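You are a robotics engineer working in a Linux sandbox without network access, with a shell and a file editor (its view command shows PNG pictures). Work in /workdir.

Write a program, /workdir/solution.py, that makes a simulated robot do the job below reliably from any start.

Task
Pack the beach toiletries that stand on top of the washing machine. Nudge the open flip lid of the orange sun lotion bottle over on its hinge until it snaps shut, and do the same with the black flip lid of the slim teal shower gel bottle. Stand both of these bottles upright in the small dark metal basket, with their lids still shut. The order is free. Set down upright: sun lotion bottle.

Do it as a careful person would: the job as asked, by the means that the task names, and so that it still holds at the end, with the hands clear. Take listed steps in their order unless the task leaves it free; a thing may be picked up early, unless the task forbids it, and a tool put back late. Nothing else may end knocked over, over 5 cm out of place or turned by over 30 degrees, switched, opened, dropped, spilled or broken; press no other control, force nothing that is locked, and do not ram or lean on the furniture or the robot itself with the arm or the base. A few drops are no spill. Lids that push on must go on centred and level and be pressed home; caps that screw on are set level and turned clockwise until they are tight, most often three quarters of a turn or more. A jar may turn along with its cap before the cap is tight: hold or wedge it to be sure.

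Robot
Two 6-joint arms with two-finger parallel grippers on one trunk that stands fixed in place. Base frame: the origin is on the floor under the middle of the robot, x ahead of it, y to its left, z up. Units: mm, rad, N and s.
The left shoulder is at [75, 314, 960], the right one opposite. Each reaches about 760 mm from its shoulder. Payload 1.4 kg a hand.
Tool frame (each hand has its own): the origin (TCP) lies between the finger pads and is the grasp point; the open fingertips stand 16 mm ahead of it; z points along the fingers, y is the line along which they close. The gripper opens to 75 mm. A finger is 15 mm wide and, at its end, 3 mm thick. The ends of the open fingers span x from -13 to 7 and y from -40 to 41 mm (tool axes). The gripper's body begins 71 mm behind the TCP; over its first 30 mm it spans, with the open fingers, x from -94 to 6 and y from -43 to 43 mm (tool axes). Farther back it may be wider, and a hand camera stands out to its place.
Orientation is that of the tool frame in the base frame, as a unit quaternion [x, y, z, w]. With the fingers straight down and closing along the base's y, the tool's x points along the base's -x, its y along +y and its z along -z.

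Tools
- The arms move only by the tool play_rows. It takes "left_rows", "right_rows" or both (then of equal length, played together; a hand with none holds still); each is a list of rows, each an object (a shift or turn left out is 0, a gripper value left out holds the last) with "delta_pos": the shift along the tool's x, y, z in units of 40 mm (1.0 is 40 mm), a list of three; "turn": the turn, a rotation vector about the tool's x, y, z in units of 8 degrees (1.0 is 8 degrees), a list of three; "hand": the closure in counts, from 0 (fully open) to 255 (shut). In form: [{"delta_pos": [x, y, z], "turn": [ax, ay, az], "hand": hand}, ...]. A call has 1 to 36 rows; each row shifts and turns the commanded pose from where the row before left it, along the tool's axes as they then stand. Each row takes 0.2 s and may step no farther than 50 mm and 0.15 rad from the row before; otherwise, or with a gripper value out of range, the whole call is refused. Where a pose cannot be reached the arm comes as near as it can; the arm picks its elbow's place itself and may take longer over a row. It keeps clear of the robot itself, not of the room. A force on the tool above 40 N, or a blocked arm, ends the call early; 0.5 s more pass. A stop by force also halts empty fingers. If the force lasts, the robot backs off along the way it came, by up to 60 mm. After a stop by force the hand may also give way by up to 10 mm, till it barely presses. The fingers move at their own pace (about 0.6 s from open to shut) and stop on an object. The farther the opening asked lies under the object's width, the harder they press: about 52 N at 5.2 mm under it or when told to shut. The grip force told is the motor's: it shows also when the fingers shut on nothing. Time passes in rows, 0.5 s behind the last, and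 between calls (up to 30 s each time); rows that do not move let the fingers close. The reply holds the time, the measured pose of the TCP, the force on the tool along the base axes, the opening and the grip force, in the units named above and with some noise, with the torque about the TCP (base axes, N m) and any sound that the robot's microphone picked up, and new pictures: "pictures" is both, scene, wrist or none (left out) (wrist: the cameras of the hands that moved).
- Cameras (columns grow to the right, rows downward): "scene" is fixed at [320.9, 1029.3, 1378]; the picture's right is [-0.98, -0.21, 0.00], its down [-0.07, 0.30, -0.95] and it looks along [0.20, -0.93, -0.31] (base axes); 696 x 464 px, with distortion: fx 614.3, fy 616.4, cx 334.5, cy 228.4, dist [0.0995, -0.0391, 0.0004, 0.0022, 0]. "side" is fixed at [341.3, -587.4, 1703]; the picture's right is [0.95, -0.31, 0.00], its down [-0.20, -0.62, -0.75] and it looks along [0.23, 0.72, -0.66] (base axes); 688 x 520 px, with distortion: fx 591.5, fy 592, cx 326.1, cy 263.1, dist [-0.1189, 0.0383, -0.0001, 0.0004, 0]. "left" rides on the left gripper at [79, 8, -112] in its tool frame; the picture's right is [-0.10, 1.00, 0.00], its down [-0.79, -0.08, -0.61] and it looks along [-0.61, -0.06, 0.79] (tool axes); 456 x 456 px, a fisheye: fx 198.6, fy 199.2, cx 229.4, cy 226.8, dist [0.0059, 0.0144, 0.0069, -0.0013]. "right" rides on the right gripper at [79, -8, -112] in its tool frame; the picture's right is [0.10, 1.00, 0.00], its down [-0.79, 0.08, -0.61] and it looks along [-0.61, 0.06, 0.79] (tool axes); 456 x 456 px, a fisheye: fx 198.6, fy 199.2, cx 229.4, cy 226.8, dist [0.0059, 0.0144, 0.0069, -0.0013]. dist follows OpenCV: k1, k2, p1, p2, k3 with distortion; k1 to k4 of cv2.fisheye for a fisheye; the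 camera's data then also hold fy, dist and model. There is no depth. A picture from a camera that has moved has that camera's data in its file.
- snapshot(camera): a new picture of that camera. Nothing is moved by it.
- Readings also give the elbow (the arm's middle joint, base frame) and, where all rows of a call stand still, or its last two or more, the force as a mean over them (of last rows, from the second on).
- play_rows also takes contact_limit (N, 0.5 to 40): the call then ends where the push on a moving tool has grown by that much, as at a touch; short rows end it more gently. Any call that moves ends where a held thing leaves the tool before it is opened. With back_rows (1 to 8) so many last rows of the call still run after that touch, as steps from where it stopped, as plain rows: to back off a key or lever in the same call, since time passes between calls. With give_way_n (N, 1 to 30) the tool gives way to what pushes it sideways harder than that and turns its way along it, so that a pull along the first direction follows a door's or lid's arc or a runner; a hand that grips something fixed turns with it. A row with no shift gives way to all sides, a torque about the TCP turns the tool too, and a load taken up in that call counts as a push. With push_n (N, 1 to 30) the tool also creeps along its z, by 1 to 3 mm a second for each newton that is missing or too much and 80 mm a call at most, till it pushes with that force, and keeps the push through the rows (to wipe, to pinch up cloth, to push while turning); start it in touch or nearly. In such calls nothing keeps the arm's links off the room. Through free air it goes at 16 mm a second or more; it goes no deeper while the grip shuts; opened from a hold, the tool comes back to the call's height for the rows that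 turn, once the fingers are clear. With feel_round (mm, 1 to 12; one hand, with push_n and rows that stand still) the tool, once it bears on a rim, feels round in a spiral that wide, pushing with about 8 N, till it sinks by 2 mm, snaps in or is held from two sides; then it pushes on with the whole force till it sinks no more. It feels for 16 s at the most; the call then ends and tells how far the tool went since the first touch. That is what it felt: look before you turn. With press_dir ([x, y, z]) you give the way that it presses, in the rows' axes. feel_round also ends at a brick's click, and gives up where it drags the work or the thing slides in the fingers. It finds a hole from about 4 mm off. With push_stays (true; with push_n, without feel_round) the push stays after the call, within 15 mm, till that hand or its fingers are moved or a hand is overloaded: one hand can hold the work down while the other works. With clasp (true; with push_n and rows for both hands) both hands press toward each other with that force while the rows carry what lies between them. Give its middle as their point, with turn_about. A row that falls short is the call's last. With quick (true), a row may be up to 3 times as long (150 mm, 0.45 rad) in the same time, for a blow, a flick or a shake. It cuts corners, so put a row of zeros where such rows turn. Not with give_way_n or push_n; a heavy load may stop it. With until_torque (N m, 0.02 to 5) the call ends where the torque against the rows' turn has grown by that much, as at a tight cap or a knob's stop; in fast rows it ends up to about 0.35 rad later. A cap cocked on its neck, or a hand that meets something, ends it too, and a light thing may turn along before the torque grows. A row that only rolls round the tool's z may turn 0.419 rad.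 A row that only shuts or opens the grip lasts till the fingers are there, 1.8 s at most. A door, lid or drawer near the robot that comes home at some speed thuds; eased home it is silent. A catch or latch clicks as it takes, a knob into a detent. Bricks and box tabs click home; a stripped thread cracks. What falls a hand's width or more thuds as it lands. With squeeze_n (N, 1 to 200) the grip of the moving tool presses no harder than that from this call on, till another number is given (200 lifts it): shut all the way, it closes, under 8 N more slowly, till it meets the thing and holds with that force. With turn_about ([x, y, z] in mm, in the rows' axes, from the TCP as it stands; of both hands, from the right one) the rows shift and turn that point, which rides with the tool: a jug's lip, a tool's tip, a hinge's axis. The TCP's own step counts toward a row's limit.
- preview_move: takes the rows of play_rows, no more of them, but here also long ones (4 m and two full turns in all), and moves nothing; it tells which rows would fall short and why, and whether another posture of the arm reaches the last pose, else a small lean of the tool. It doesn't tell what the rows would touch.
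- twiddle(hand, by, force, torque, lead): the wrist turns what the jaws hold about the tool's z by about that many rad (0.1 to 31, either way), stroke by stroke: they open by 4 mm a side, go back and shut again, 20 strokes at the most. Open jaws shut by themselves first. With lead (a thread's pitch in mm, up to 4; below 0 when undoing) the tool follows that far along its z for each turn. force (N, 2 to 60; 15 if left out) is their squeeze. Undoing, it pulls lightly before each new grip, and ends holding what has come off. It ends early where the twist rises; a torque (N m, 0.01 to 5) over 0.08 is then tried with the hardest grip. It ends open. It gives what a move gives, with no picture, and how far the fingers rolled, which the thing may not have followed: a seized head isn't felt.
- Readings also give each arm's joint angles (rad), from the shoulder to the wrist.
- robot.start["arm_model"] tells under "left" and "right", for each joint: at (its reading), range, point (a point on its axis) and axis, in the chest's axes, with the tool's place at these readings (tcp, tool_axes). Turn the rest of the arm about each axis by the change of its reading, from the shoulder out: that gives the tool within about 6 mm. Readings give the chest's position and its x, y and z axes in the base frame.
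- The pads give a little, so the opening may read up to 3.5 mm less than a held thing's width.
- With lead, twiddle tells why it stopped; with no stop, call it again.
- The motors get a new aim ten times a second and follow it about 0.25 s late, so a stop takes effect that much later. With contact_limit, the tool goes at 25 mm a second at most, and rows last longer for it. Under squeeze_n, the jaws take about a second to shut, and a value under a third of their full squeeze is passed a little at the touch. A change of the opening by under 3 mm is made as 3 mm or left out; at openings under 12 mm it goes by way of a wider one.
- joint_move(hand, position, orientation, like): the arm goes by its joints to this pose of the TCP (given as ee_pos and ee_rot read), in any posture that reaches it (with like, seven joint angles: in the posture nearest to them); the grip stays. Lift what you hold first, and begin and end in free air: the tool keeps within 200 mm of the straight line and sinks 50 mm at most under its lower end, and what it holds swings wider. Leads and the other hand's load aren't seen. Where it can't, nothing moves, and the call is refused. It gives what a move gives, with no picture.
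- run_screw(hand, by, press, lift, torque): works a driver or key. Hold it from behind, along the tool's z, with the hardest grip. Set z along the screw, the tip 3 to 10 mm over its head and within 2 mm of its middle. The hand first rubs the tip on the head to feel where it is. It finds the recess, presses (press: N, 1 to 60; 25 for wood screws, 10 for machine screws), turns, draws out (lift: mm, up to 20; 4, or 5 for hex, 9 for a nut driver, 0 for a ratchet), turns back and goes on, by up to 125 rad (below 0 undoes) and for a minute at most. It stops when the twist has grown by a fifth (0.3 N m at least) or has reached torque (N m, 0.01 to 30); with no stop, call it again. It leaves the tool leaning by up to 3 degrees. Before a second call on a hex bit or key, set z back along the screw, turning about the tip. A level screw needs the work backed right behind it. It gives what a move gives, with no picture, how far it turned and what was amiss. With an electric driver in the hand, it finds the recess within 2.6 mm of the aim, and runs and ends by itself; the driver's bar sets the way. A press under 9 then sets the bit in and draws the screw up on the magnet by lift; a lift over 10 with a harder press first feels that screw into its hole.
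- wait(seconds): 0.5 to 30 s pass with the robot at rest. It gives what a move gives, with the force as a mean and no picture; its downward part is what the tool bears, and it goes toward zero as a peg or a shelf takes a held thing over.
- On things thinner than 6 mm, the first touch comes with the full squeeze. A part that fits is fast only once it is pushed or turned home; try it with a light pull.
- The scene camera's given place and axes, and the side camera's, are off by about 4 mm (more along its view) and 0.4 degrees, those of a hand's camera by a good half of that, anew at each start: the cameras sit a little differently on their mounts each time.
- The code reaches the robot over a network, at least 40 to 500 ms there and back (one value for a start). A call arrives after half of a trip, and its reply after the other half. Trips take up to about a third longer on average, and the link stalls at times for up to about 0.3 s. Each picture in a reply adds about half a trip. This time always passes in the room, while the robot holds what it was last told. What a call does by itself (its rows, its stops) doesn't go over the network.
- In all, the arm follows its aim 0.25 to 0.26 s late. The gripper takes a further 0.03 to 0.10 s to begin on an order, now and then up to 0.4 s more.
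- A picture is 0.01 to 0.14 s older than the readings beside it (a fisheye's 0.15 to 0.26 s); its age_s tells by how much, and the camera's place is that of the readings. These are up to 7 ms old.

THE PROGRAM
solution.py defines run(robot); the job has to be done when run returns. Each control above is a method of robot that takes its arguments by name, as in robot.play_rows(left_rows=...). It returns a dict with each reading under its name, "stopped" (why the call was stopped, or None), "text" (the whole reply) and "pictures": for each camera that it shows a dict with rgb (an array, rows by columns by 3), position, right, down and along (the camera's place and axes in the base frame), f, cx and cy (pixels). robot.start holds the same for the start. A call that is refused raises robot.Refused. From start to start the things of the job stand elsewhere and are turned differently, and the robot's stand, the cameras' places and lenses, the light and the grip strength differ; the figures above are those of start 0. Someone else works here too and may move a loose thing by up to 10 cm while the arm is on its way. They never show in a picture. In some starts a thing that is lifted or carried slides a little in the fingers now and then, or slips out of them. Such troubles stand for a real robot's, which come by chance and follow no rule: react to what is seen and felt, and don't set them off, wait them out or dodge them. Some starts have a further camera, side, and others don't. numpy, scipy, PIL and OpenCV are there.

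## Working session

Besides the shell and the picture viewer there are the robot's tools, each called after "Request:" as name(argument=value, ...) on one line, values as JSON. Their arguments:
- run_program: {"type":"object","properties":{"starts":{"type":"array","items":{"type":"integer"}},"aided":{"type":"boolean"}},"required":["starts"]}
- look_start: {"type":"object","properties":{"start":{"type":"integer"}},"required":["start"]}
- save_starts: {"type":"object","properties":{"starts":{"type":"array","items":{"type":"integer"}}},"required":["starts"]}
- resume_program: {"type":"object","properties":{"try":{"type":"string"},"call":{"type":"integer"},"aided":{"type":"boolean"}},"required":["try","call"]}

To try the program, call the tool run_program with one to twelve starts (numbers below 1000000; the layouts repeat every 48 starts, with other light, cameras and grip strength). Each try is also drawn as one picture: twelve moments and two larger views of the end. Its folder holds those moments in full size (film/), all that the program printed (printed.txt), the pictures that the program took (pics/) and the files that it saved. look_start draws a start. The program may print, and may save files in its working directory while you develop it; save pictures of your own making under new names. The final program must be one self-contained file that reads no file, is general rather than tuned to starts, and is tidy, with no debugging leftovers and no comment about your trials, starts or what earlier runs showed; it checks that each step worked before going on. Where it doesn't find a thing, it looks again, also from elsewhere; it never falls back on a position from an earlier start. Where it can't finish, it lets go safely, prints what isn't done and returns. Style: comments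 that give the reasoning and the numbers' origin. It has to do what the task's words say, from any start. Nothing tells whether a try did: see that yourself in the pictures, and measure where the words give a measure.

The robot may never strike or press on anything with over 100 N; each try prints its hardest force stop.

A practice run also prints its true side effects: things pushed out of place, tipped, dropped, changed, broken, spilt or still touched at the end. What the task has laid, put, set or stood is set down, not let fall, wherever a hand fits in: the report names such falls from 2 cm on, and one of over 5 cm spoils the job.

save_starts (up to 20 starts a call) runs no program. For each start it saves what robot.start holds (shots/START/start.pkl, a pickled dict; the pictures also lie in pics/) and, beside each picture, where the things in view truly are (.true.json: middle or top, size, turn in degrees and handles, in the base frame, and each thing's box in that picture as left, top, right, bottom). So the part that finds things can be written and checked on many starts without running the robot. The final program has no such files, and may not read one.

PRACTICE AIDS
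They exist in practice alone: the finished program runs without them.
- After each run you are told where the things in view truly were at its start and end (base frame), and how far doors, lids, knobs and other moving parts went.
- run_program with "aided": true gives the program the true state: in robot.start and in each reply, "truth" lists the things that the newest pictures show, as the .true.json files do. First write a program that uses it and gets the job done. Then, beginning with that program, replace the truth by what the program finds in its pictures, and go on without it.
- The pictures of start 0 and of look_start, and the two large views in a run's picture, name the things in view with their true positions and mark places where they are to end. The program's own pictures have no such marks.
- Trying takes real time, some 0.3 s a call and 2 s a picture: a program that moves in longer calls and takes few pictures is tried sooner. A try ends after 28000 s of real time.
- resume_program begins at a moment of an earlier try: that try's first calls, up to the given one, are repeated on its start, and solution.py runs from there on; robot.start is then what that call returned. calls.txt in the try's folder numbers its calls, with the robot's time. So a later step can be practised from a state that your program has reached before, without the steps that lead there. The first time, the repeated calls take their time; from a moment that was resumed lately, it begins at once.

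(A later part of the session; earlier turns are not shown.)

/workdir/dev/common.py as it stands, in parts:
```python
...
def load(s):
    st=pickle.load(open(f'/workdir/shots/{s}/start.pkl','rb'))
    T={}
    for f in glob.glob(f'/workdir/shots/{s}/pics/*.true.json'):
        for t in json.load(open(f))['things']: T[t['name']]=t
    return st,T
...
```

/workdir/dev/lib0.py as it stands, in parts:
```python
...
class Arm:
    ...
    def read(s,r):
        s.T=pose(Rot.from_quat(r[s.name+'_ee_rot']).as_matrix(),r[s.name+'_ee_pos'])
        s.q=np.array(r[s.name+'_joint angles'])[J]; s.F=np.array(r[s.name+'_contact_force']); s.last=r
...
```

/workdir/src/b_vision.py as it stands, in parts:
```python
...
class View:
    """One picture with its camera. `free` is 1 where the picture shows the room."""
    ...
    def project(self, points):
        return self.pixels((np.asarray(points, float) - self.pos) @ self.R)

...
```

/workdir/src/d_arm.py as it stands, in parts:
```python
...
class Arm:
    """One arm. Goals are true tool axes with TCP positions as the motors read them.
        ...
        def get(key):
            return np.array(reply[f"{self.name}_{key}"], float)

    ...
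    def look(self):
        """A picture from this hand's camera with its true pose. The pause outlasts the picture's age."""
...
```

```bash
cd /workdir; ls; ls dev runs src; cat src/a_base.py src/b_vision.py
```

```text
dev
pics
runs
shots
solution.py
src
start0
dev:
common.py
e1.py
e2.py
e3.py
e4.py
lib0.py
m1.png
m2.png
m_g.png
m_o.png
mont.py
rec.py
shapefit.py
summ.py
vis.py
z1.py
z2.py
z3.py
z4.py
z5.py
z6.py
z7.py

runs:
003_start4
004_start4
005_start4
006_start0
006_start1
006_start10
006_start13
006_start18
006_start2
006_start20
006_start21
006_start3
006_start30
006_start6
006_start8

src:
a_base.py
b_vision.py
c_things.py
d_arm.py
import cv2
import numpy as np
from scipy.spatial.transform import Rotation

UP = np.array([0.0, 0.0, 1.0])
WORKTOP = 850.0   # standard appliance height; only the first guess, each close look measures it


class Setback(Exception):
    """A step did not work; the job is looked at afresh and the step is tried again."""


# ------------------------------------------------------------------ geometry

def unit(v):
    v = np.asarray(v, float)
    return v / np.maximum(np.linalg.norm(v, axis=-1, keepdims=True), 1e-12)


def rot(v):
    return Rotation.from_rotvec(v).as_matrix()


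def rotvec(R):
    return Rotation.from_matrix(R).as_rotvec()


def spin(degrees):
    return rot(UP * np.radians(degrees))


def pose(R, p):
    T = np.eye(4)
    T[:3, :3], T[:3, 3] = R, p
    return T


def place(T, points):
    return np.asarray(points, float) @ T[:3, :3].T + T[:3, 3]


def shifted(T, by):
    return pose(T[:3, :3], T[:3, 3] + by)


def heading(v):
    return np.degrees(np.arctan2(v[1], v[0]))


def lean(T):
    """Degrees between a thing's own z and the vertical."""
    return np.degrees(np.arccos(np.clip(T[2, 2], -1, 1)))


def aim(yaw, pitch, roll=0.0):
    """Tool axes with the fingers heading for yaw, pitch degrees under level, the camera below."""
    fingers_down = np.diag([-1.0, 1.0, -1.0])
    return spin(yaw) @ rot([0, np.radians(pitch - 90), 0]) @ fingers_down @ spin(roll)


def oval(a, b, z, power=2.4, n=48):
    """A level superellipse; 2.4 is the squareness of the bottles' sections."""
    t = (np.arange(n) + 0.5) * 2 * np.pi / n
    x, y = (np.sign(c) * np.abs(c) ** (2 / power) for c in (np.cos(t), np.sin(t)))
    return np.stack([a * x, b * y, np.full(n, z)], -1)


def box(xs, ys, zs):
    return np.array([[x, y, z] for x in xs for y in ys for z in zs], float)


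def finger(side, opening):
    """Corners of one finger in tool axes: a triangular plate, 3 mm thick at its end, 24 at its root."""
    outline = [(7, 16, 3), (-11, 16, 3), (7, -55, 24), (-94, -55, 24), (7, -68, 24), (-94, -68, 24)]
    return np.array([[x, side * (opening / 2 + y), z] for x, z, thick in outline for y in (0, thick)])


PALM = box((-94, 7), (-43, 43), (-66, -101))
WRIST = box((-74, -14), (-30, 30), (-101, -200))


# ------------------------------------------------------------------ pictures

def sample(image, uv):
    """Bilinear samples of an image at any array of pixel positions; 0 outside it."""
    points = np.asarray(uv, np.float32).reshape(-1, 2)
    padded = np.vstack([points, np.zeros((-len(points) % 512, 2), np.float32)])
    values = cv2.remap(image, padded.reshape(-1, 512, 2), None, cv2.INTER_LINEAR)
    values = values.reshape(len(padded), *image.shape[2:])[:len(points)]
    return values.reshape(np.shape(uv)[:-1] + image.shape[2:])


class View:
    """One picture with its camera. `free` is 1 where the picture shows the room."""

    def __init__(self, picture):
        self.rgb = np.ascontiguousarray(picture["rgb"]).astype(np.uint8)
        self.colour = self.rgb.astype(np.float32)
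        self.grey = self.colour.mean(2)
        self.hsv = cv2.cvtColor(cv2.GaussianBlur(self.colour, (0, 0), 0.8) / 255, cv2.COLOR_RGB2HSV)
        self.pos = np.array(picture["position"], float)
        u, _, vt = np.linalg.svd(np.array([picture[k] for k in ("right", "down", "along")], float).T)
        self.R = u @ vt
        self.f = np.array([picture["f"], picture.get("fy", picture["f"])], float)
        self.c = np.array([picture["cx"], picture["cy"]], float)
        self.dist = np.r_[picture.get("dist", []), np.zeros(5)][:5]
        self.fisheye = picture.get("model") == "fisheye"
        self.free = np.zeros(self.grey.shape, np.float32)
        self.free[3:-3, 3:-3] = 1
        if self.fisheye:
            rows, columns = np.indices(self.grey.shape)
            self.free *= np.hypot(columns - self.c[0], rows - self.c[1]) < min(self.grey.shape) / 2 - 6

    def pixels(self, q):
        """Pixels of points given in the camera's own axes (OpenCV's two lens models)."""
        k = self.dist
        if self.fisheye:
            r = np.hypot(q[..., 0], q[..., 1]) + 1e-9
            t = np.minimum(np.arctan2(r, q[..., 2]), 1.9)
            t = t * np.polyval([k[3], k[2], k[1], k[0], 1], t * t)
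            return self.c + self.f * q[..., :2] * (t / r)[..., None]
        x, y = (np.clip(q[..., i] / np.maximum(q[..., 2], 1e-6), -1.1, 1.1) for i in (0, 1))
        r2 = x * x + y * y
        g = np.polyval([k[4], k[1], k[0], 1], r2)
        return self.c + self.f * np.stack([x * g + 2 * k[2] * x * y + k[3] * (r2 + 2 * x * x),
                                           y * g + 2 * k[3] * x * y + k[2] * (r2 + 2 * y * y)], -1)

    def project(self, points):
        return self.pixels((np.asarray(points, float) - self.pos) @ self.R)

    def flat(self, points, centre):
        """Points as an ideal camera here would see them, aimed at centre: mm at its distance."""
        w = unit(centre - self.pos)
        a = unit(np.cross(w, self.R[:, 1]))
        d = points - self.pos
        scale = np.linalg.norm(centre - self.pos) / np.maximum(d @ w, 1)
        return (np.stack([d @ a, d @ np.cross(w, a)], -1) * scale[:, None]).astype(np.float32)

    def outline(self, corners):
        """Points in space along the outline of a convex body, and their outward normals in pixels."""
        centre = corners.mean(0)
        a = corners[cv2.convexHull(self.flat(corners, centre), returnPoints=False)[:, 0]]
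        b = np.roll(a, -1, 0)
        run = np.r_[0, np.cumsum(np.linalg.norm(self.project(b) - self.project(a), axis=1) + 1e-6)]
        count = int(np.clip(run[-1] / 2.5, 24, 160))
        at = (np.arange(count) + 0.5) * run[-1] / count
        k = np.searchsorted(run, at) - 1
        points = a[k] + (b - a)[k] * ((at - run[k]) / np.diff(run)[k])[:, None]
        uv = self.project(points)
        normals = unit(self.project(points + 0.2 * unit(b - a)[k]) - uv) @ [[0, -1], [1, 0]]
        return points, normals * np.sign(np.sum(normals * (uv - self.project(centre))))

    def depth_in(self, points, corners):
        """How many mm the points lie inside the outline of a convex body (below 0: outside)."""
        centre = corners.mean(0)
        hull = cv2.convexHull(self.flat(corners, centre))[:, 0]
        outward = unit(np.roll(hull, -1, 0) - hull) @ [[0, -1], [1, 0]]
        return -((self.flat(points, centre)[:, None] - hull) * outward).sum(-1).max(1)

    def hide(self, corners):
        """Marks the picture of a convex body as not showing the room."""
        polygon = np.round(self.project(self.outline(corners)[0])).astype(np.int32)
        cv2.fillPoly(self.free, [polygon], 0)
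        cv2.polylines(self.free, [polygon], True, 0, 5)

    def shows(self, points):
        return sample(self.free, self.project(points)) > 0.9

    def tint(self, hue, spread, saturation):
        """0 to 1 for each pixel: how well it matches a strong colour."""
        h, s, v = np.moveaxis(self.hsv, 2, 0)
        return (np.clip((spread - np.abs((h - hue + 180) % 360 - 180)) / 6, 0, 1)
                * np.clip((s - saturation) / 0.12, 0, 1) * np.clip((v - 0.07) / 0.05, 0, 1))


def seek_edges(view, image, points, normals, reach):
    """Along each normal, within reach pixels: where the image falls most steeply, and by how much.

    Of a colour image any change counts. Nearer edges are preferred.
    """
    step = max(0.5, reach / 8)
    s = np.arange(-np.ceil(reach / step) - 2, np.ceil(reach / step) + 3) * step
    line = view.project(points)[:, None] + s[:, None] * normals[:, None]
    along = (normals @ [[0, -1], [1, 0]])[:, None]
    profile = np.mean([sample(image, line + o * along) for o in (-0.8, 0, 0.8)], 0)
    fall, s = profile[:, :-4] - profile[:, 4:], s[2:-2]
    if fall.ndim == 3:
        fall = np.linalg.norm(fall, axis=-1)
    k = np.clip((fall * np.exp(-0.5 * (s / reach) ** 2)).argmax(1), 1, len(s) - 2)
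    a, b, c = (fall[np.arange(len(k)), k + i] for i in (-1, 0, 1))
    offset = s[k] + step / 2 * np.clip((a - c) / np.minimum(a - 2 * b + c, -1e-6), -1, 1)
    return offset, b * ((b >= a) & (b >= c))


def straight_lines(view):
    """The two end rays of each straight line in a fisheye picture, found in five unbent cut-outs."""
    f, half = 260.0, 200
    rows, columns = np.mgrid[-half:half + 1, -half:half + 1]
    grid = np.stack([columns / f, rows / f, np.ones(rows.shape)], -1)
    detector = cv2.createLineSegmentDetector(cv2.LSD_REFINE_STD, 0.8, 0.6, 1.0)
    ends = [np.zeros((0, 2, 3))]
    for turn in ((0, 0, 0), (0.5, 0.6, 0), (0.5, -0.6, 0), (-0.5, 0.65, 0), (-0.5, -0.65, 0)):
        uv = view.pixels(grid @ rot(turn).T).astype(np.float32)
        found = detector.detect(cv2.remap(view.grey.astype(np.uint8), uv, None, cv2.INTER_CUBIC))[0]
        if found is not None:
            xy = (found.reshape(-1, 2, 2) - half) / f
            ends.append(unit(np.dstack([xy, np.ones((len(xy), 2))])) @ rot(turn).T)
    a, b = np.moveaxis(np.vstack(ends), 1, 0)
    keep = np.linalg.norm(a - b, axis=1) > 0.07
    for t in (0.1, 0.5, 0.9):
        keep &= sample(view.free, view.pixels(a + t * (b - a))) > 0.5
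    return a[keep], b[keep]


def true_axes(view, doubt):
    """A hand camera's true axes, from a guess that may be off by doubt (rad).

    Tile joints, cupboards and machines run along the base axes, so the camera is turned until
    the planes through their lines hold those axes. Other lines lose their weight as the
    tolerance narrows.
    """
    a, b = straight_lines(view)
    length, normal, middle = np.linalg.norm(a - b, axis=1), unit(np.cross(a, b)), unit(a + b)
    noise = 0.002 + 0.0012 / length   # each end is good to about a quarter of a pixel
    R, each = view.R, np.arange(len(a))
    for slack in np.r_[np.geomspace(doubt, 0.006, 8), np.zeros(4)]:
        lever = np.sqrt(np.maximum(1 - (middle @ R.T) ** 2, 0.05))
        miss = normal @ R.T / lever
        axis = np.abs(miss).argmin(1)
        miss = miss[each, axis]
        J = np.cross(normal @ R.T, np.eye(3)[axis]) / lever[each, axis, None]
        variance = noise ** 2 + slack ** 2
        weight = (length / 0.15 if slack else 1) / variance / (1 + miss ** 2 / (2 * variance)) ** 2
        H = (J.T * weight) @ J + np.eye(3) / doubt ** 2
        R = rot(-np.linalg.solve(H, J.T @ (weight * miss) + rotvec(R @ view.R.T) / doubt ** 2)) @ R
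    return R


def fit(thing, T, views, doubt, play, reaches=(12, 9, 6, 4, 3, 2, 2, 2)):
    """Moves a thing's model from pose T until its outline lies on the edges in all the views.

    doubt: how far T may be off (3 x mm, 3 x degrees, base axes). play: how far each camera may
    stand from its given place (mm). Returns the pose, the thing's pose as each view has it, and
    for each view the share of the outline that has an edge within a pixel.
    """
    spread = np.r_[doubt[:3], np.radians(doubt[3:]), np.repeat(np.broadcast_to(play, len(views)), 3)]
    x, shares = np.zeros(len(spread)), np.zeros(len(views))

    def posed(i=None):
        now = pose(rot(x[3:6]) @ T[:3, :3], T[:3, 3] + x[:3])
        return now if i is None else shifted(now, x[6 + 3 * i:9 + 3 * i])

    for reach in reaches:
        H = np.diag(1 / spread ** 2)
        g = -H @ x
        for i, view in enumerate(views):
            points, normals, offset, found = thing.edges(view, posed(i), reach)
            shown = view.shows(points)
            shares[i] = np.sum(shown & found & (np.abs(offset) < 1)) / max(shown.sum(), 0.4 * len(shown))
            points, normals, offset = (a[shown & found] for a in (points, normals, offset))
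            uv = view.project(points)
            slope = np.stack([((view.project(points + 0.1 * e) - uv) * normals).sum(1) / 0.1
                              for e in np.eye(3)], -1)
            J = np.zeros((len(points), len(x)))
            J[:, :3] = J[:, 6 + 3 * i:9 + 3 * i] = slope
            J[:, 3:6] = np.cross(points - posed(i)[:3, 3], slope)
            scale = max(0.6, reach / 3)
            weight = 1 / (scale ** 2 + offset ** 2)
            weight *= scale ** 2 * weight
            H += (J.T * weight) @ J
            g += J.T @ (weight * offset)
        x += np.linalg.solve(H, g)
    return posed(), [posed(i) for i in range(len(views))], shares
```

```bash
cd /workdir; cat src/c_things.py src/d_arm.py; cat dev/rec.py dev/e4.py dev/common.py
```

```text
# ------------------------------------------------------------------ the things

AREA = np.stack(np.meshgrid(np.arange(380.0, 960, 5), np.arange(-520.0, 560, 5), indexing="ij"), -1)


def on_worktop(xy, height=0.0):
    return np.concatenate([xy, np.full(xy.shape[:-1] + (1,), WORKTOP + height)], -1)


def strong(fall, least):
    """Edges that are at least a third as strong as the outline's good ones."""
    return fall > max(least, np.percentile(fall, 75) / 3)


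class Bottle:
    """A flip-top bottle. Own axes: origin under its foot, x along its width, hinge on the +y side."""

    HINGE = 13.0   # from the bottle's axis to the hinge, on the cap's top rim

    def __init__(self, name, hand, sections, cap, lid_thickness, colour, contrast):
        """sections and cap: (half width, half depth, height), measured off pictures."""
        self.name, self.hand, self.colour, self.contrast = name, hand, colour, np.float32(contrast)
        self.shoulder, self.height, self.lid_thickness = sections[-1][2], cap[2], lid_thickness
        self.body = np.vstack([oval(*section) for section in sections])
        self.cap = np.vstack([oval(cap[0], cap[1], z) for z in (self.shoulder, self.height)])
        self.shut_lid = np.vstack([oval(cap[0] - inset, cap[1] - inset, self.height + z) for inset, z
                                   in ((0, 0.5), (0, lid_thickness - 2), (2, lid_thickness))])
        self.hinge = np.array([0, self.HINGE, self.height])
        self.T = None

    def lid(self, angle):
        return (self.shut_lid - self.hinge) @ rot([-np.radians(angle), 0, 0]).T + self.hinge

    def edges(self, view, T, reach):
        """The border of the coloured body: against the room, and against the cap."""
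        body, cap = place(T, self.body), place(T, self.cap)
        (a, a_normals), (b, b_normals) = view.outline(body), view.outline(cap)
        bare, seam = view.depth_in(a, cap) < -0.7, view.depth_in(b, body) > 1
        points, normals = np.vstack([a[bare], b[seam]]), np.vstack([a_normals[bare], -b_normals[seam]])
        offset, fall = seek_edges(view, view.colour @ self.contrast, points, normals, reach)
        return points, normals, offset, strong(fall, 8)

    def likeness(self, view, feet):
        """For each place, up to 1: the colour is there where the body would be, and not around it."""
        tint, across = view.tint(*self.colour), unit(np.cross(feet - view.pos, UP))

        def mean(spots):
            return np.mean([sample(tint, view.project(feet + UP * z + across * y)) for y, z in spots], 0)

        inside = [(y, z) for y in (-10, 10) for z in np.linspace(6, self.shoulder - 10, 7)]
        around = [(y, z) for y in (-45, 45) for z in (30, 100)] + [(0, -40), (0, self.shoulder + 40)]
        return mean(inside) - mean(around)

    def lid_match(self, view, T, angle):
        """The share of the lid's outline, at this angle, along which the picture has an edge."""
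        points, normals = view.outline(place(T, self.lid(angle)))
        offset, fall = seek_edges(view, view.colour, points, normals, 2)
        hidden = np.maximum(view.depth_in(points, place(T, self.cap)), view.depth_in(points, place(T, self.body)))
        use = view.shows(points) & (hidden < -1)
        return np.sum(use * np.clip(fall / 25, 0, 1) * np.exp(-offset ** 2)) / max(use.sum(), 0.3 * len(use))


def toiletries():
    """Colour: hue, its tolerance and the least saturation. Contrast: RGB weights, 0 on any grey."""
    lotion = Bottle("sun lotion bottle", "left",
                    [(23, 10.5, 0), (26.7, 14.6, 4), (29.2, 16.1, 15), (31.7, 17.2, 35), (32.8, 17.8, 55),
                     (32.3, 17.6, 75), (30.8, 16.9, 95), (27.2, 14.9, 115), (23.7, 12.9, 135.4)],
                    (23.6, 13, 151.6), 8, (21, 19, 0.55), (1, 0, -1))
    gel = Bottle("shower gel bottle", "right",
                 [(28.8, 15.6, 0), (31.5, 17.2, 4), (32.7, 17.7, 12), (32.7, 17.7, 133), (30.4, 16.6, 143.5),
                  (26.3, 14.6, 150.5), (19.8, 13.4, 154.5), (16.2, 12.6, 155.9)],
                 (16.2, 12.6, 171.8), 8, (178, 22, 0.35), (-1, 0.7, 0.3))
    return [lotion, gel]


class Basket:
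    """The tray. Own axes: origin under its middle, y along its length, handle on the -y side."""

    HALF = np.array([80.0, 100.0])
    WALL, FLOOR, RIM = 3.0, 4.0, 35.0
    HANDLE_Y, HANDLE_TOP = -25.0, 103.0

    def __init__(self):
        t = np.linspace(0, np.pi / 2, 5)
        arc = np.stack([np.cos(t), np.sin(t)], -1)
        corner = self.HALF - 10 + 10 * arc
        self.tray = np.array([[sx * x, sy * y, z] for x, y in corner for sx in (-1, 1) for sy in (-1, 1)
                              for z in (1, self.RIM)])
        # The wire's middle line: a leg, a bend of 40 mm radius and a straight top, mirrored.
        half = np.vstack([[[79, 42], [79, 51]], [39, 60] + 40 * arc, [[28, 100], [17, 100], [6, 100]]])
        arch = np.vstack([half, half[::-1] * [-1, 1]])
        self.handle = np.insert(arch, 1, self.HANDLE_Y, axis=1)
        self.T = None

    def edges(self, view, T, reach):
        points, normals = view.outline(place(T, self.tray))
        offset, fall = seek_edges(view, -view.grey, points, normals, reach)
        return points, normals, offset, strong(fall, 15)

    def guesses(self, views):
        """Poses at which a dark rectangle with a light surround lies on the worktop, best first."""
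        dark, seen = 0, 1e-3
        for view in views:
            uv = view.project(on_worktop(AREA, self.RIM / 2))
            grey, free = sample(view.grey, uv), sample(view.free, uv) > 0.9
            if free.any():
                dark = dark + free * np.clip(1.5 - 2.2 * grey / np.percentile(grey[free], 80), 0, 1)
                seen = seen + free
        grid = np.stack(np.mgrid[-36:37, -36:37], -1) * 5.0
        found = []
        for yaw in range(0, 180, 10):
            beyond = (np.abs(grid @ spin(yaw)[:2, :2]) - self.HALF).max(-1)
            inside, around = beyond < 0, (beyond > 10) & (beyond < 45)
            score = cv2.filter2D(np.float32(dark / seen), -1, inside / inside.sum() - around / around.sum())
            best = np.unravel_index(score.argmax(), score.shape)
            found.append((score[best], pose(spin(yaw), on_worktop(AREA[best]))))
        return [T for _, T in sorted(found, key=lambda item: -item[0])]

    def handle_match(self, view, T):
        """How clearly a thin line, darker or lighter than both its sides, runs along the handle."""
        points = place(T, self.handle)
        uv = view.project(points)
        normals = unit(np.gradient(uv, axis=0)) @ [[0, -1], [1, 0]]
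        gap = 1.5 + 4 * view.f[0] / np.linalg.norm(points - view.pos, axis=1)
        light = np.log(view.grey + 20)
        best = 0
        for shift in (-1.5, -0.75, 0, 0.75, 1.5):
            a, b, c = (sample(light, uv + normals * (shift + k * gap)[:, None]) for k in (-1, 0, 1))
            best = np.maximum(best, np.maximum(np.minimum(a, c) - b, b - np.maximum(a, c)))
        return np.mean(np.clip(best / 0.2, 0, 1) * view.shows(points))


# ------------------------------------------------------------------ the arms

class Arm:
    """One arm. Goals are true tool axes with TCP positions as the motors read them.

    The readings are some degrees and millimetres off. Each look measures the turn (`twist`), and
    things are measured from this hand's camera, so that the shift drops out.
    """

    JOINTS = [0, 1, 3, 4, 5, 6]   # the third of the seven readings is a fixed dummy

    def __init__(self, robot, name):
        self.robot, self.name, self.side = robot, name, 1 if name == "left" else -1
        model, chest = robot.start["arm_model"][name], np.array(robot.start["chest position"])
        self.zero, self.limits, self.axes, self.pivots = (
            np.array(model[key], float)[self.JOINTS] for key in ("at", "range", "axis", "point"))
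        self.axes, self.pivots = unit(self.axes), self.pivots + chest
        u, _, vt = np.linalg.svd(np.array(model["tool_axes"]).T)
        self.zero_tool = pose(u @ vt, model["tcp"] + chest)
        self.twist, self.looked = np.eye(3), False
        self.heard = []
        self.note(robot.start)
        self.command = self.read.copy()

    def note(self, reply):
        def get(key):
            return np.array(reply[f"{self.name}_{key}"], float)

        self.read = pose(Rotation.from_quat(get("ee_rot")).as_matrix(), get("ee_pos"))
        self.joints, self.opening = get("joint angles")[self.JOINTS], float(get("gripper_width"))
        self.force = get("contact_force")

    @property
    def tool(self):
        return pose(self.read[:3, :3] @ self.twist, self.read[:3, 3])

    def as_read(self, goal):
        return pose(goal[:3, :3] @ self.twist.T, goal[:3, 3])

    def radial(self, point):
        """The heading from the shoulder to a point."""
        return heading(point - self.pivots[0])

    def forward(self, joints):
        """The tool's pose and its Jacobian; a radian counts like 200 mm."""
        T, axes, pivots = np.eye(4), [], []
        for R, axis, pivot in zip(rot(self.axes * (joints - self.zero)[:, None]), self.axes, self.pivots):
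            axes.append(T[:3, :3] @ axis)
            pivots.append(place(T, pivot))
            T = T @ pose(R, pivot - R @ pivot)
        T = T @ self.zero_tool
        return T, np.vstack([np.cross(axes, T[:3, 3] - pivots).T, 200 * np.array(axes).T])

    def solve(self, goal):
        """Joint angles for a goal, elbow up and 0.1 rad inside all limits, or None."""
        goal, joints = self.as_read(goal), self.joints
        low, high = self.limits[:, 0] + 0.1, self.limits[:, 1] - 0.1
        low[2] = 0.55   # the elbow is straight at 0.24 rad; this keeps 6 mm of reach in hand
        for _ in range(25):
            T, J = self.forward(joints)
            miss = np.r_[goal[:3, 3] - T[:3, 3], 200 * rotvec(goal[:3, :3] @ T[:3, :3].T)]
            if np.linalg.norm(miss) < 0.5:
                return joints
            step = np.linalg.solve(J.T @ J + 25 * np.eye(6), J.T @ miss)
            joints = np.clip(joints + step / max(1, np.abs(step).max() / 0.5), low, high)
        return None

    def play(self, rows, **options):
        for first in range(0, len(rows), 36):
            reply = self.robot.play_rows(**{f"{self.name}_rows": rows[first:first + 36]}, **options)
            self.note(reply)
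            if reply["stopped"]:
                self.command = self.read.copy()
                raise Setback(f"the {self.name} arm was stopped: {reply['stopped']}")

    def drive(self, commands, pace):
        """Takes the commanded pose through these, pace mm a row; 300 mm count like a radian."""
        rows = []
        for command in commands:
            turn, shift = rotvec(self.command[:3, :3].T @ command[:3, :3]), command[:3, 3] - self.command[:3, 3]
            count = 1 + int(max(np.linalg.norm(shift), 300 * np.linalg.norm(turn)) / pace)
            for k in range(count):
                axes = self.command[:3, :3] @ rot(turn * k / count)
                rows.append({"delta_pos": (shift @ axes / count / 40).tolist(),
                             "turn": (np.degrees(turn) / count / 8).tolist()})
            self.command = command
        self.play(rows)

    def move(self, *goals, pace=25):
        self.drive([self.as_read(goal) for goal in goals], pace)

    def nudge(self, goal, gain=1.0, pace=6):
        """Adds what is missing to the command, which also works off joint friction and sag."""
        goal = self.as_read(goal)
        turn = rot(gain * rotvec(goal[:3, :3] @ self.read[:3, :3].T))
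        self.drive([pose(turn @ self.command[:3, :3],
                         self.command[:3, 3] + gain * (goal[:3, 3] - self.read[:3, 3]))], pace)

    def settle(self, goal, within=1.2):
        for _ in range(6):
            if np.linalg.norm(goal[:3, 3] - self.read[:3, 3]) < within:
                break
            self.nudge(goal, 0.75)

    def grip(self, opening, **options):
        self.play([{"hand": int(round(255 * (1 - opening / 75)))}], **options)

    def look(self):
        """A picture from this hand's camera with its true pose. The pause outlasts the picture's age."""
        self.note(self.robot.wait(seconds=0.5))
        view = View(self.robot.snapshot(camera=self.name)["pictures"][self.name])
        mount = np.linalg.inv(self.read) @ pose(view.R, view.pos)
        for part in (finger(-1, self.opening), finger(1, self.opening), PALM, WRIST):
            view.hide(place(self.read, part))
        view.R = self.tool[:3, :3] @ mount[:3, :3]
        view.R = true_axes(view, 0.03 if self.looked else 0.1)
        self.twist, self.looked = self.read[:3, :3].T @ view.R @ mount[:3, :3].T, True
        view.pos = place(self.tool, mount[:3, 3])
        return view


# ---- development only
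import pickle as _pk, copy as _cp
class Rec:
    def __init__(s, robot):
        s.r=robot; s.start=robot.start; s.Refused=robot.Refused; s.log=[('start',{},robot.start)]; s.truth={}
        s._t(robot.start)
    def _t(s,r):
        for t in r.get('truth',[]) or []: s.truth[t['name']]=t
    def __getattr__(s,n):
        f=getattr(s.r,n)
        def g(**k):
            r=f(**k); s.log.append((n,k,r)); s._t(r)
            extra={a:b for a,b in r.items() if not a.startswith(('left_','right_','chest')) and a not in('stopped','text','time','truth','pictures','taken')}
            if extra or r.get('stopped'): print('   [call %d t=%s]'%(len(s.log)-1,r.get('time')),extra,r.get('stopped') or '')
            return r
        return g
    def save(s): _pk.dump(s.log,open('log.pkl','wb'))
def run(robot):
    robot=Rec(robot)
    arms=[Arm(robot,n) for n in('left','right')]
    views=[]
    for A in arms:
        p=A.read[:3,3]
        A.move(pose(A.read[:3,:3],[min(p[0],330),p[1]*0.5+150*A.side,980]),pose(aim(-20*A.side,45),[400,260*A.side,1120]))
    for A in arms: views.append(A.look())
    for c in('scene','side'): views.append(View(robot.snapshot(camera=c)['pictures'][c]))
    for A in arms: print(A.name,np.degrees(rotvec(A.twist)).round(1),A.joints)
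    robot.save()
import pickle,json,glob,numpy as np,cv2
def load(s):
    st=pickle.load(open(f'/workdir/shots/{s}/start.pkl','rb'))
    T={}
    for f in glob.glob(f'/workdir/shots/{s}/pics/*.true.json'):
        for t in json.load(open(f))['things']: T[t['name']]=t
    return st,T
def proj(c,P):
    P=np.asarray(P,float); R=np.array([c['right'],c['down'],c['along']]); q=(P-np.array(c['position']))@R.T
    d=c['dist']
    if c['model']=='fisheye':
        r=np.hypot(q[...,0],q[...,1])+1e-9; th=np.arctan2(r,q[...,2]); t2=th*th
        td=th*(1+t2*(d[0]+t2*(d[1]+t2*(d[2]+t2*d[3]))))
        return np.stack([c['cx']+c['f']*td*q[...,0]/r,c['cy']+c['fy']*td*q[...,1]/r],-1)
    x=q[...,0]/q[...,2];y=q[...,1]/q[...,2];r2=x*x+y*y
    k=1+r2*(d[0]+r2*(d[1]+r2*d[4]))
    return np.stack([c['cx']+c['f']*(x*k+2*d[2]*x*y+d[3]*(r2+2*x*x)),c['cy']+c['fy']*(y*k+d[2]*(r2+2*y*y)+2*d[3]*x*y)],-1)
def crop(c,P,half_mm,size=300):
    P=np.array(P,float); u=proj(c,P); s=half_mm*c['f']/np.linalg.norm(P-np.array(c['position']))
    k=size/2/s
    M=np.array([[k,0,size/2-k*u[0]],[0,k,size/2-k*u[1]]])
    return cv2.warpAffine(np.ascontiguousarray(c['rgb'][:,:,::-1]),M,(size,size),flags=cv2.INTER_CUBIC),M
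def tile(ims,n):
    ims=list(ims)
    while len(ims)%n: ims.append(ims[0]*0)
    return np.vstack([np.hstack(ims[i:i+n]) for i in range(0,len(ims),n)])
```

```bash
cd /workdir; python -c "
import pickle
L=pickle.load(open('runs/006_start0/log.pkl','rb'))
for n,k,r in L:
    print(n,[x for x in k], list(r.get('pictures',{}).keys()), [t['name'] for t in r.get('truth',[])][:12])
print(L[0][2].keys())
for t in L[0][2]['truth']: print(t)
print(L[1][2]['text'])
"; ls runs/006_start0 runs/006_start0/pics
```

```text
start [] ['scene', 'right', 'left', 'side'] ['orange sun lotion bottle flip lid', 'teal shower gel bottle flip lid', 'sun lotion bottle', 'top basket', 'shower gel bottle', 'washing machine start button', 'tumble dryer water tank', 'tumble dryer program dial', 'washing machine power button', 'washing machine program dial', 'tumble dryer power button']
play_rows ['left_rows'] [] ['orange sun lotion bottle flip lid', 'teal shower gel bottle flip lid', 'sun lotion bottle', 'top basket', 'shower gel bottle', 'washing machine start button', 'tumble dryer water tank', 'tumble dryer program dial', 'washing machine power button', 'wire basket', 'washing machine program dial', 'washing machine soap drawer']
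play_rows ['right_rows'] [] ['orange sun lotion bottle flip lid', 'teal shower gel bottle flip lid', 'sun lotion bottle', 'top basket', 'shower gel bottle', 'wire basket', 'washing machine start button', 'washing machine program dial', 'washing machine soap drawer', 'tumble dryer water tank', 'washing machine power button', 'laundry liquid bottle cap']
wait ['seconds'] [] ['orange sun lotion bottle flip lid', 'teal shower gel bottle flip lid', 'sun lotion bottle', 'top basket', 'shower gel bottle', 'wire basket', 'washing machine start button', 'washing machine program dial', 'washing machine soap drawer', 'tumble dryer water tank', 'washing machine power button', 'laundry liquid bottle cap']
snapshot ['camera'] ['left'] ['orange sun lotion bottle flip lid', 'teal shower gel bottle flip lid', 'sun lotion bottle', 'top basket', 'shower gel bottle', 'wire basket', 'washing machine start button', 'washing machine program dial', 'washing machine soap drawer', 'tumble dryer water tank', 'washing machine power button', 'laundry liquid bottle cap']
wait ['seconds'] [] ['orange sun lotion bottle flip lid', 'teal shower gel bottle flip lid', 'sun lotion bottle', 'top basket', 'shower gel bottle', 'wire basket', 'washing machine start button', 'washing machine program dial', 'washing machine soap drawer', 'tumble dryer water tank', 'washing machine power button', 'laundry liquid bottle cap']
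snapshot ['camera'] ['right'] ['orange sun lotion bottle flip lid', 'teal shower gel bottle flip lid', 'sun lotion bottle', 'top basket', 'shower gel bottle', 'wire basket', 'washing machine start button', 'washing machine program dial', 'washing machine soap drawer', 'tumble dryer water tank', 'washing machine power button', 'laundry liquid bottle cap']
snapshot ['camera'] ['scene'] ['orange sun lotion bottle flip lid', 'teal shower gel bottle flip lid', 'sun lotion bottle', 'top basket', 'shower gel bottle', 'wire basket', 'washing machine start button', 'washing machine program dial', 'washing machine soap drawer', 'tumble dryer water tank', 'washing machine power button', 'laundry liquid bottle cap']
snapshot ['camera'] ['side'] ['orange sun lotion bottle flip lid', 'teal shower gel bottle flip lid', 'sun lotion bottle', 'top basket', 'shower gel bottle', 'wire basket', 'washing machine start button', 'washing machine program dial', 'washing machine soap drawer', 'tumble dryer water tank', 'washing machine power button', 'laundry liquid bottle cap']
dict_keys(['stopped', 'text', 'time', 'left_ee_pos', 'left_ee_rot', 'left_contact_force', 'left_wrist_torque', 'left_gripper_width', 'left_grasp_force', 'left_joint angles', 'left_elbow', 'right_ee_pos', 'right_ee_rot', 'right_contact_force', 'right_wrist_torque', 'right_gripper_width', 'right_grasp_force', 'right_joint angles', 'right_elbow', 'chest position', 'chest axes', 'truth', 'pictures', 'arm_model'])
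{'name': 'orange sun lotion bottle flip lid', 'centre': [593.0, 368.0, 1016.0], 'handles': [[593.0, 365.0, 1030.0]], 'moves': 'turns', 'axis': [-1.0, -0.03, 0.0], 'pivot': [593.0, 366.0, 1002.0], 'now': 80.0, 'shut_open': [0.0, 150.0]}
{'name': 'teal shower gel bottle flip lid', 'centre': [674.0, -169.0, 1036.0], 'handles': [[672.0, -172.0, 1050.0]], 'moves': 'turns', 'axis': [-0.88, 0.47, 0.0], 'pivot': [673.0, -171.0, 1022.0], 'now': 80.0, 'shut_open': [0.0, 150.0]}
{'name': 'sun lotion bottle', 'centre': [593.0, 353.0, 926.0], 'size': [66.0, 36.0, 152.0], 'yaw': 2.0, 'tilt': 0, 'foot_top_z': [850.0, 1001.0]}
{'name': 'top basket', 'top': [673.0, 124.0, 854.0], 'size': [154.0, 194.0], 'yaw': -166.0}
{'name': 'shower gel bottle', 'centre': [667.0, -182.0, 936.0], 'size': [66.0, 36.0, 172.0], 'yaw': -28.0, 'tilt': 0, 'foot_top_z': [850.0, 1022.0]}
{'name': 'washing machine start button', 'centre': [544.0, -175.0, 760.0], 'handles': [[542.0, -175.0, 760.0]], 'moves': 'slides', 'axis': [1.0, 0.0, 0.0], 'now': -0.0, 'shut_open': [0.0, 2.0]}
{'name': 'tumble dryer water tank', 'centre': [598.0, -362.0, 768.0], 'handles': [[502.0, -360.0, 751.0]], 'moves': 'slides', 'axis': [-1.0, 0.0, 0.0], 'now': 0.0, 'shut_open': [0.0, 200.0]}
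{'name': 'tumble dryer program dial', 'centre': [516.0, -545.0, 776.0], 'handles': [[514.0, -545.0, 776.0]], 'moves': 'turns', 'axis': [1.0, 0.0, 0.0], 'pivot': [526.0, -545.0, 776.0], 'now': 0.0, 'shut_open': [0.0, 315.0]}
{'name': 'washing machine power button', 'centre': [544.0, -70.0, 760.0], 'handles': [[542.0, -70.0, 760.0]], 'moves': 'slides', 'axis': [1.0, 0.0, 0.0], 'now': -0.0, 'shut_open': [0.0, 2.0]}
{'name': 'washing machine program dial', 'centre': [536.0, 85.0, 776.0], 'handles': [[534.0, 85.0, 776.0]], 'moves': 'turns', 'axis': [1.0, 0.0, 0.0], 'pivot': [546.0, 85.0, 776.0], 'now': 0.0, 'shut_open': [0.0, 315.0]}
{'name': 'tumble dryer power button', 'centre': [524.0, -700.0, 760.0], 'handles': [[522.0, -700.0, 760.0]], 'moves': 'slides', 'axis': [1.0, 0.0, 0.0], 'now': -0.0, 'shut_open': [0.0, 2.0]}
time: 4.2
left_ee_pos: [400.2, 261.9, 1116.7]
left_ee_rot: [0.159, 0.914, -0.066, 0.368]
left_contact_force: [3.4, 0.5, 1.0]
left_wrist_torque: [0.14, 0.12, 0.03]
left_gripper_width: 75.0
left_grasp_force: 0.0
left_joint angles: [0.035, -0.148, 0.0, 1.55, 1.0, 1.354, -0.225]
left_elbow: [40.7, 301.1, 1220.9]
right_ee_pos: [397.0, -299.6, 884.1]
right_ee_rot: [-0.002, 1.0, 0.003, -0.001]
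right_contact_force: [0.4, 0.8, -0.6]
right_wrist_torque: [0.0, -0.03, 0.0]
right_gripper_width: 75.0
right_grasp_force: 0.1
right_joint angles: [-0.002, 0.469, 0.0, 1.628, 1.047, 1.566, -0.005]
right_elbow: [199.1, -299.9, 1195.9]
left joints allow a turn about the tool's z of: [1.92, -2.269]
chest position: [0.0, 0.1, 960.1]
chest axes: [[1.0, 0.0, 0.0], [0.0, 1.0, 0.0], [0.0, 0.0, 1.0]]
runs/006_start0:
calls.txt
film
film.png
log.pkl
pics
printed.txt
solution.py

runs/006_start0/pics:
000_left.json
000_left.png
000_right.json
000_right.png
000_scene.json
000_scene.png
000_side.json
000_side.png
005_left.json
005_left.png
007_right.json
007_right.png
008_scene.json
008_scene.png
009_side.json
009_side.png
```

View /workdir/start0/pics/000_side.png

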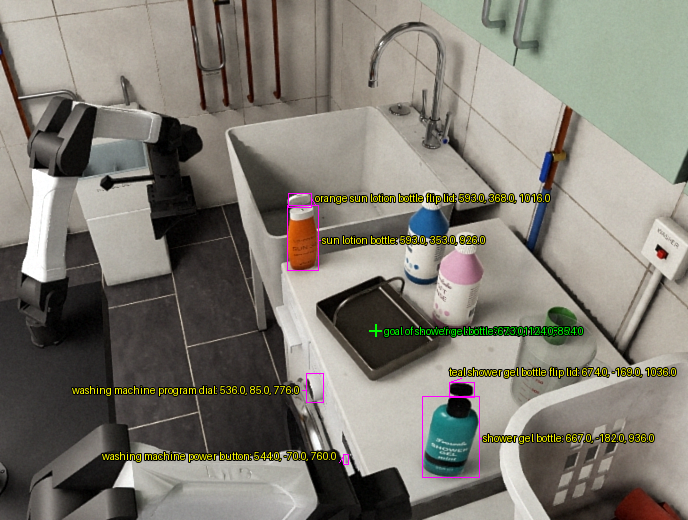

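```bash
cd /workdir; cat > dev/off.py <<'EOF'
import pickle,sys,numpy as np,cv2
src=''.join(open('/workdir/src/'+f).read() for f in ['a_base.py','b_vision.py','c_things.py','d_arm.py'])
exec(src)
class Replay:
    def __init__(s,log): s.log=log; s.start=log[0][2]; s.i=0
    def __getattr__(s,n):
        def g(**k):
            s.i+=1
            while s.log[s.i][0]!=n: s.i+=1
            return s.log[s.i][2]
        return g
def truth_of(log,upto=None):
    T={}
    for n,k,r in log[:upto]:
        for t in r.get('truth',[]) or []: T[t['name']]=t
    return T
def survey_views(s):
    log=pickle.load(open(f'/workdir/runs/006_start{s}/log.pkl','rb')); R=Replay(log)
    arms=[Arm(R,n) for n in('left','right')]
    views=[A.look() for A in arms]
    for c in('scene','side'): views.append(View(R.snapshot(camera=c)['pictures'][c]))
    return arms,views,truth_of(log)
def tile(ims,n):
    ims=list(ims)
    while len(ims)%n: ims.append(ims[0]*0)
    return np.vstack([np.hstack(ims[i:i+n]) for i in range(0,len(ims),n)])
def crop(v,P,half,size=240,marks=()):
    P=np.array(P,float); u=v.project(P); s=half*v.f[0]/np.linalg.norm(P-v.pos); k=size/2/s
    sg=-1 if v.fisheye else 1
    M=np.array([[sg*k,0,size/2-sg*k*u[0]],[0,sg*k,size/2-sg*k*u[1]]])
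    im=cv2.warpAffine(np.ascontiguousarray(v.rgb[:,:,::-1]),M,(size,size),flags=cv2.INTER_CUBIC)
    for pts,col in marks:
        for q in v.project(pts)@M[:,:2].T+M[:,2]:
            x,y=int(round(q[0])),int(round(q[1]))
            if 0<=x<size and 0<=y<size: im[y,x]=col
    return im
STARTS=[0,1,2,3,6,8,10,13,18,20,21,30]
EOF
cat > dev/t1.py <<'EOF'
from off import *
rows=[]
for s in [0,3,18]:
    arms,views,T=survey_views(s)
    rows+= [cv2.resize((v.rgb[::-1,::-1] if v.fisheye else v.rgb)[:,:,::-1],(400,400) if v.fisheye else (400,400)) for v in views]
cv2.imwrite('m1.png',tile(rows,4))
EOF
cd dev; python t1.py
```

```text
(no output)
```

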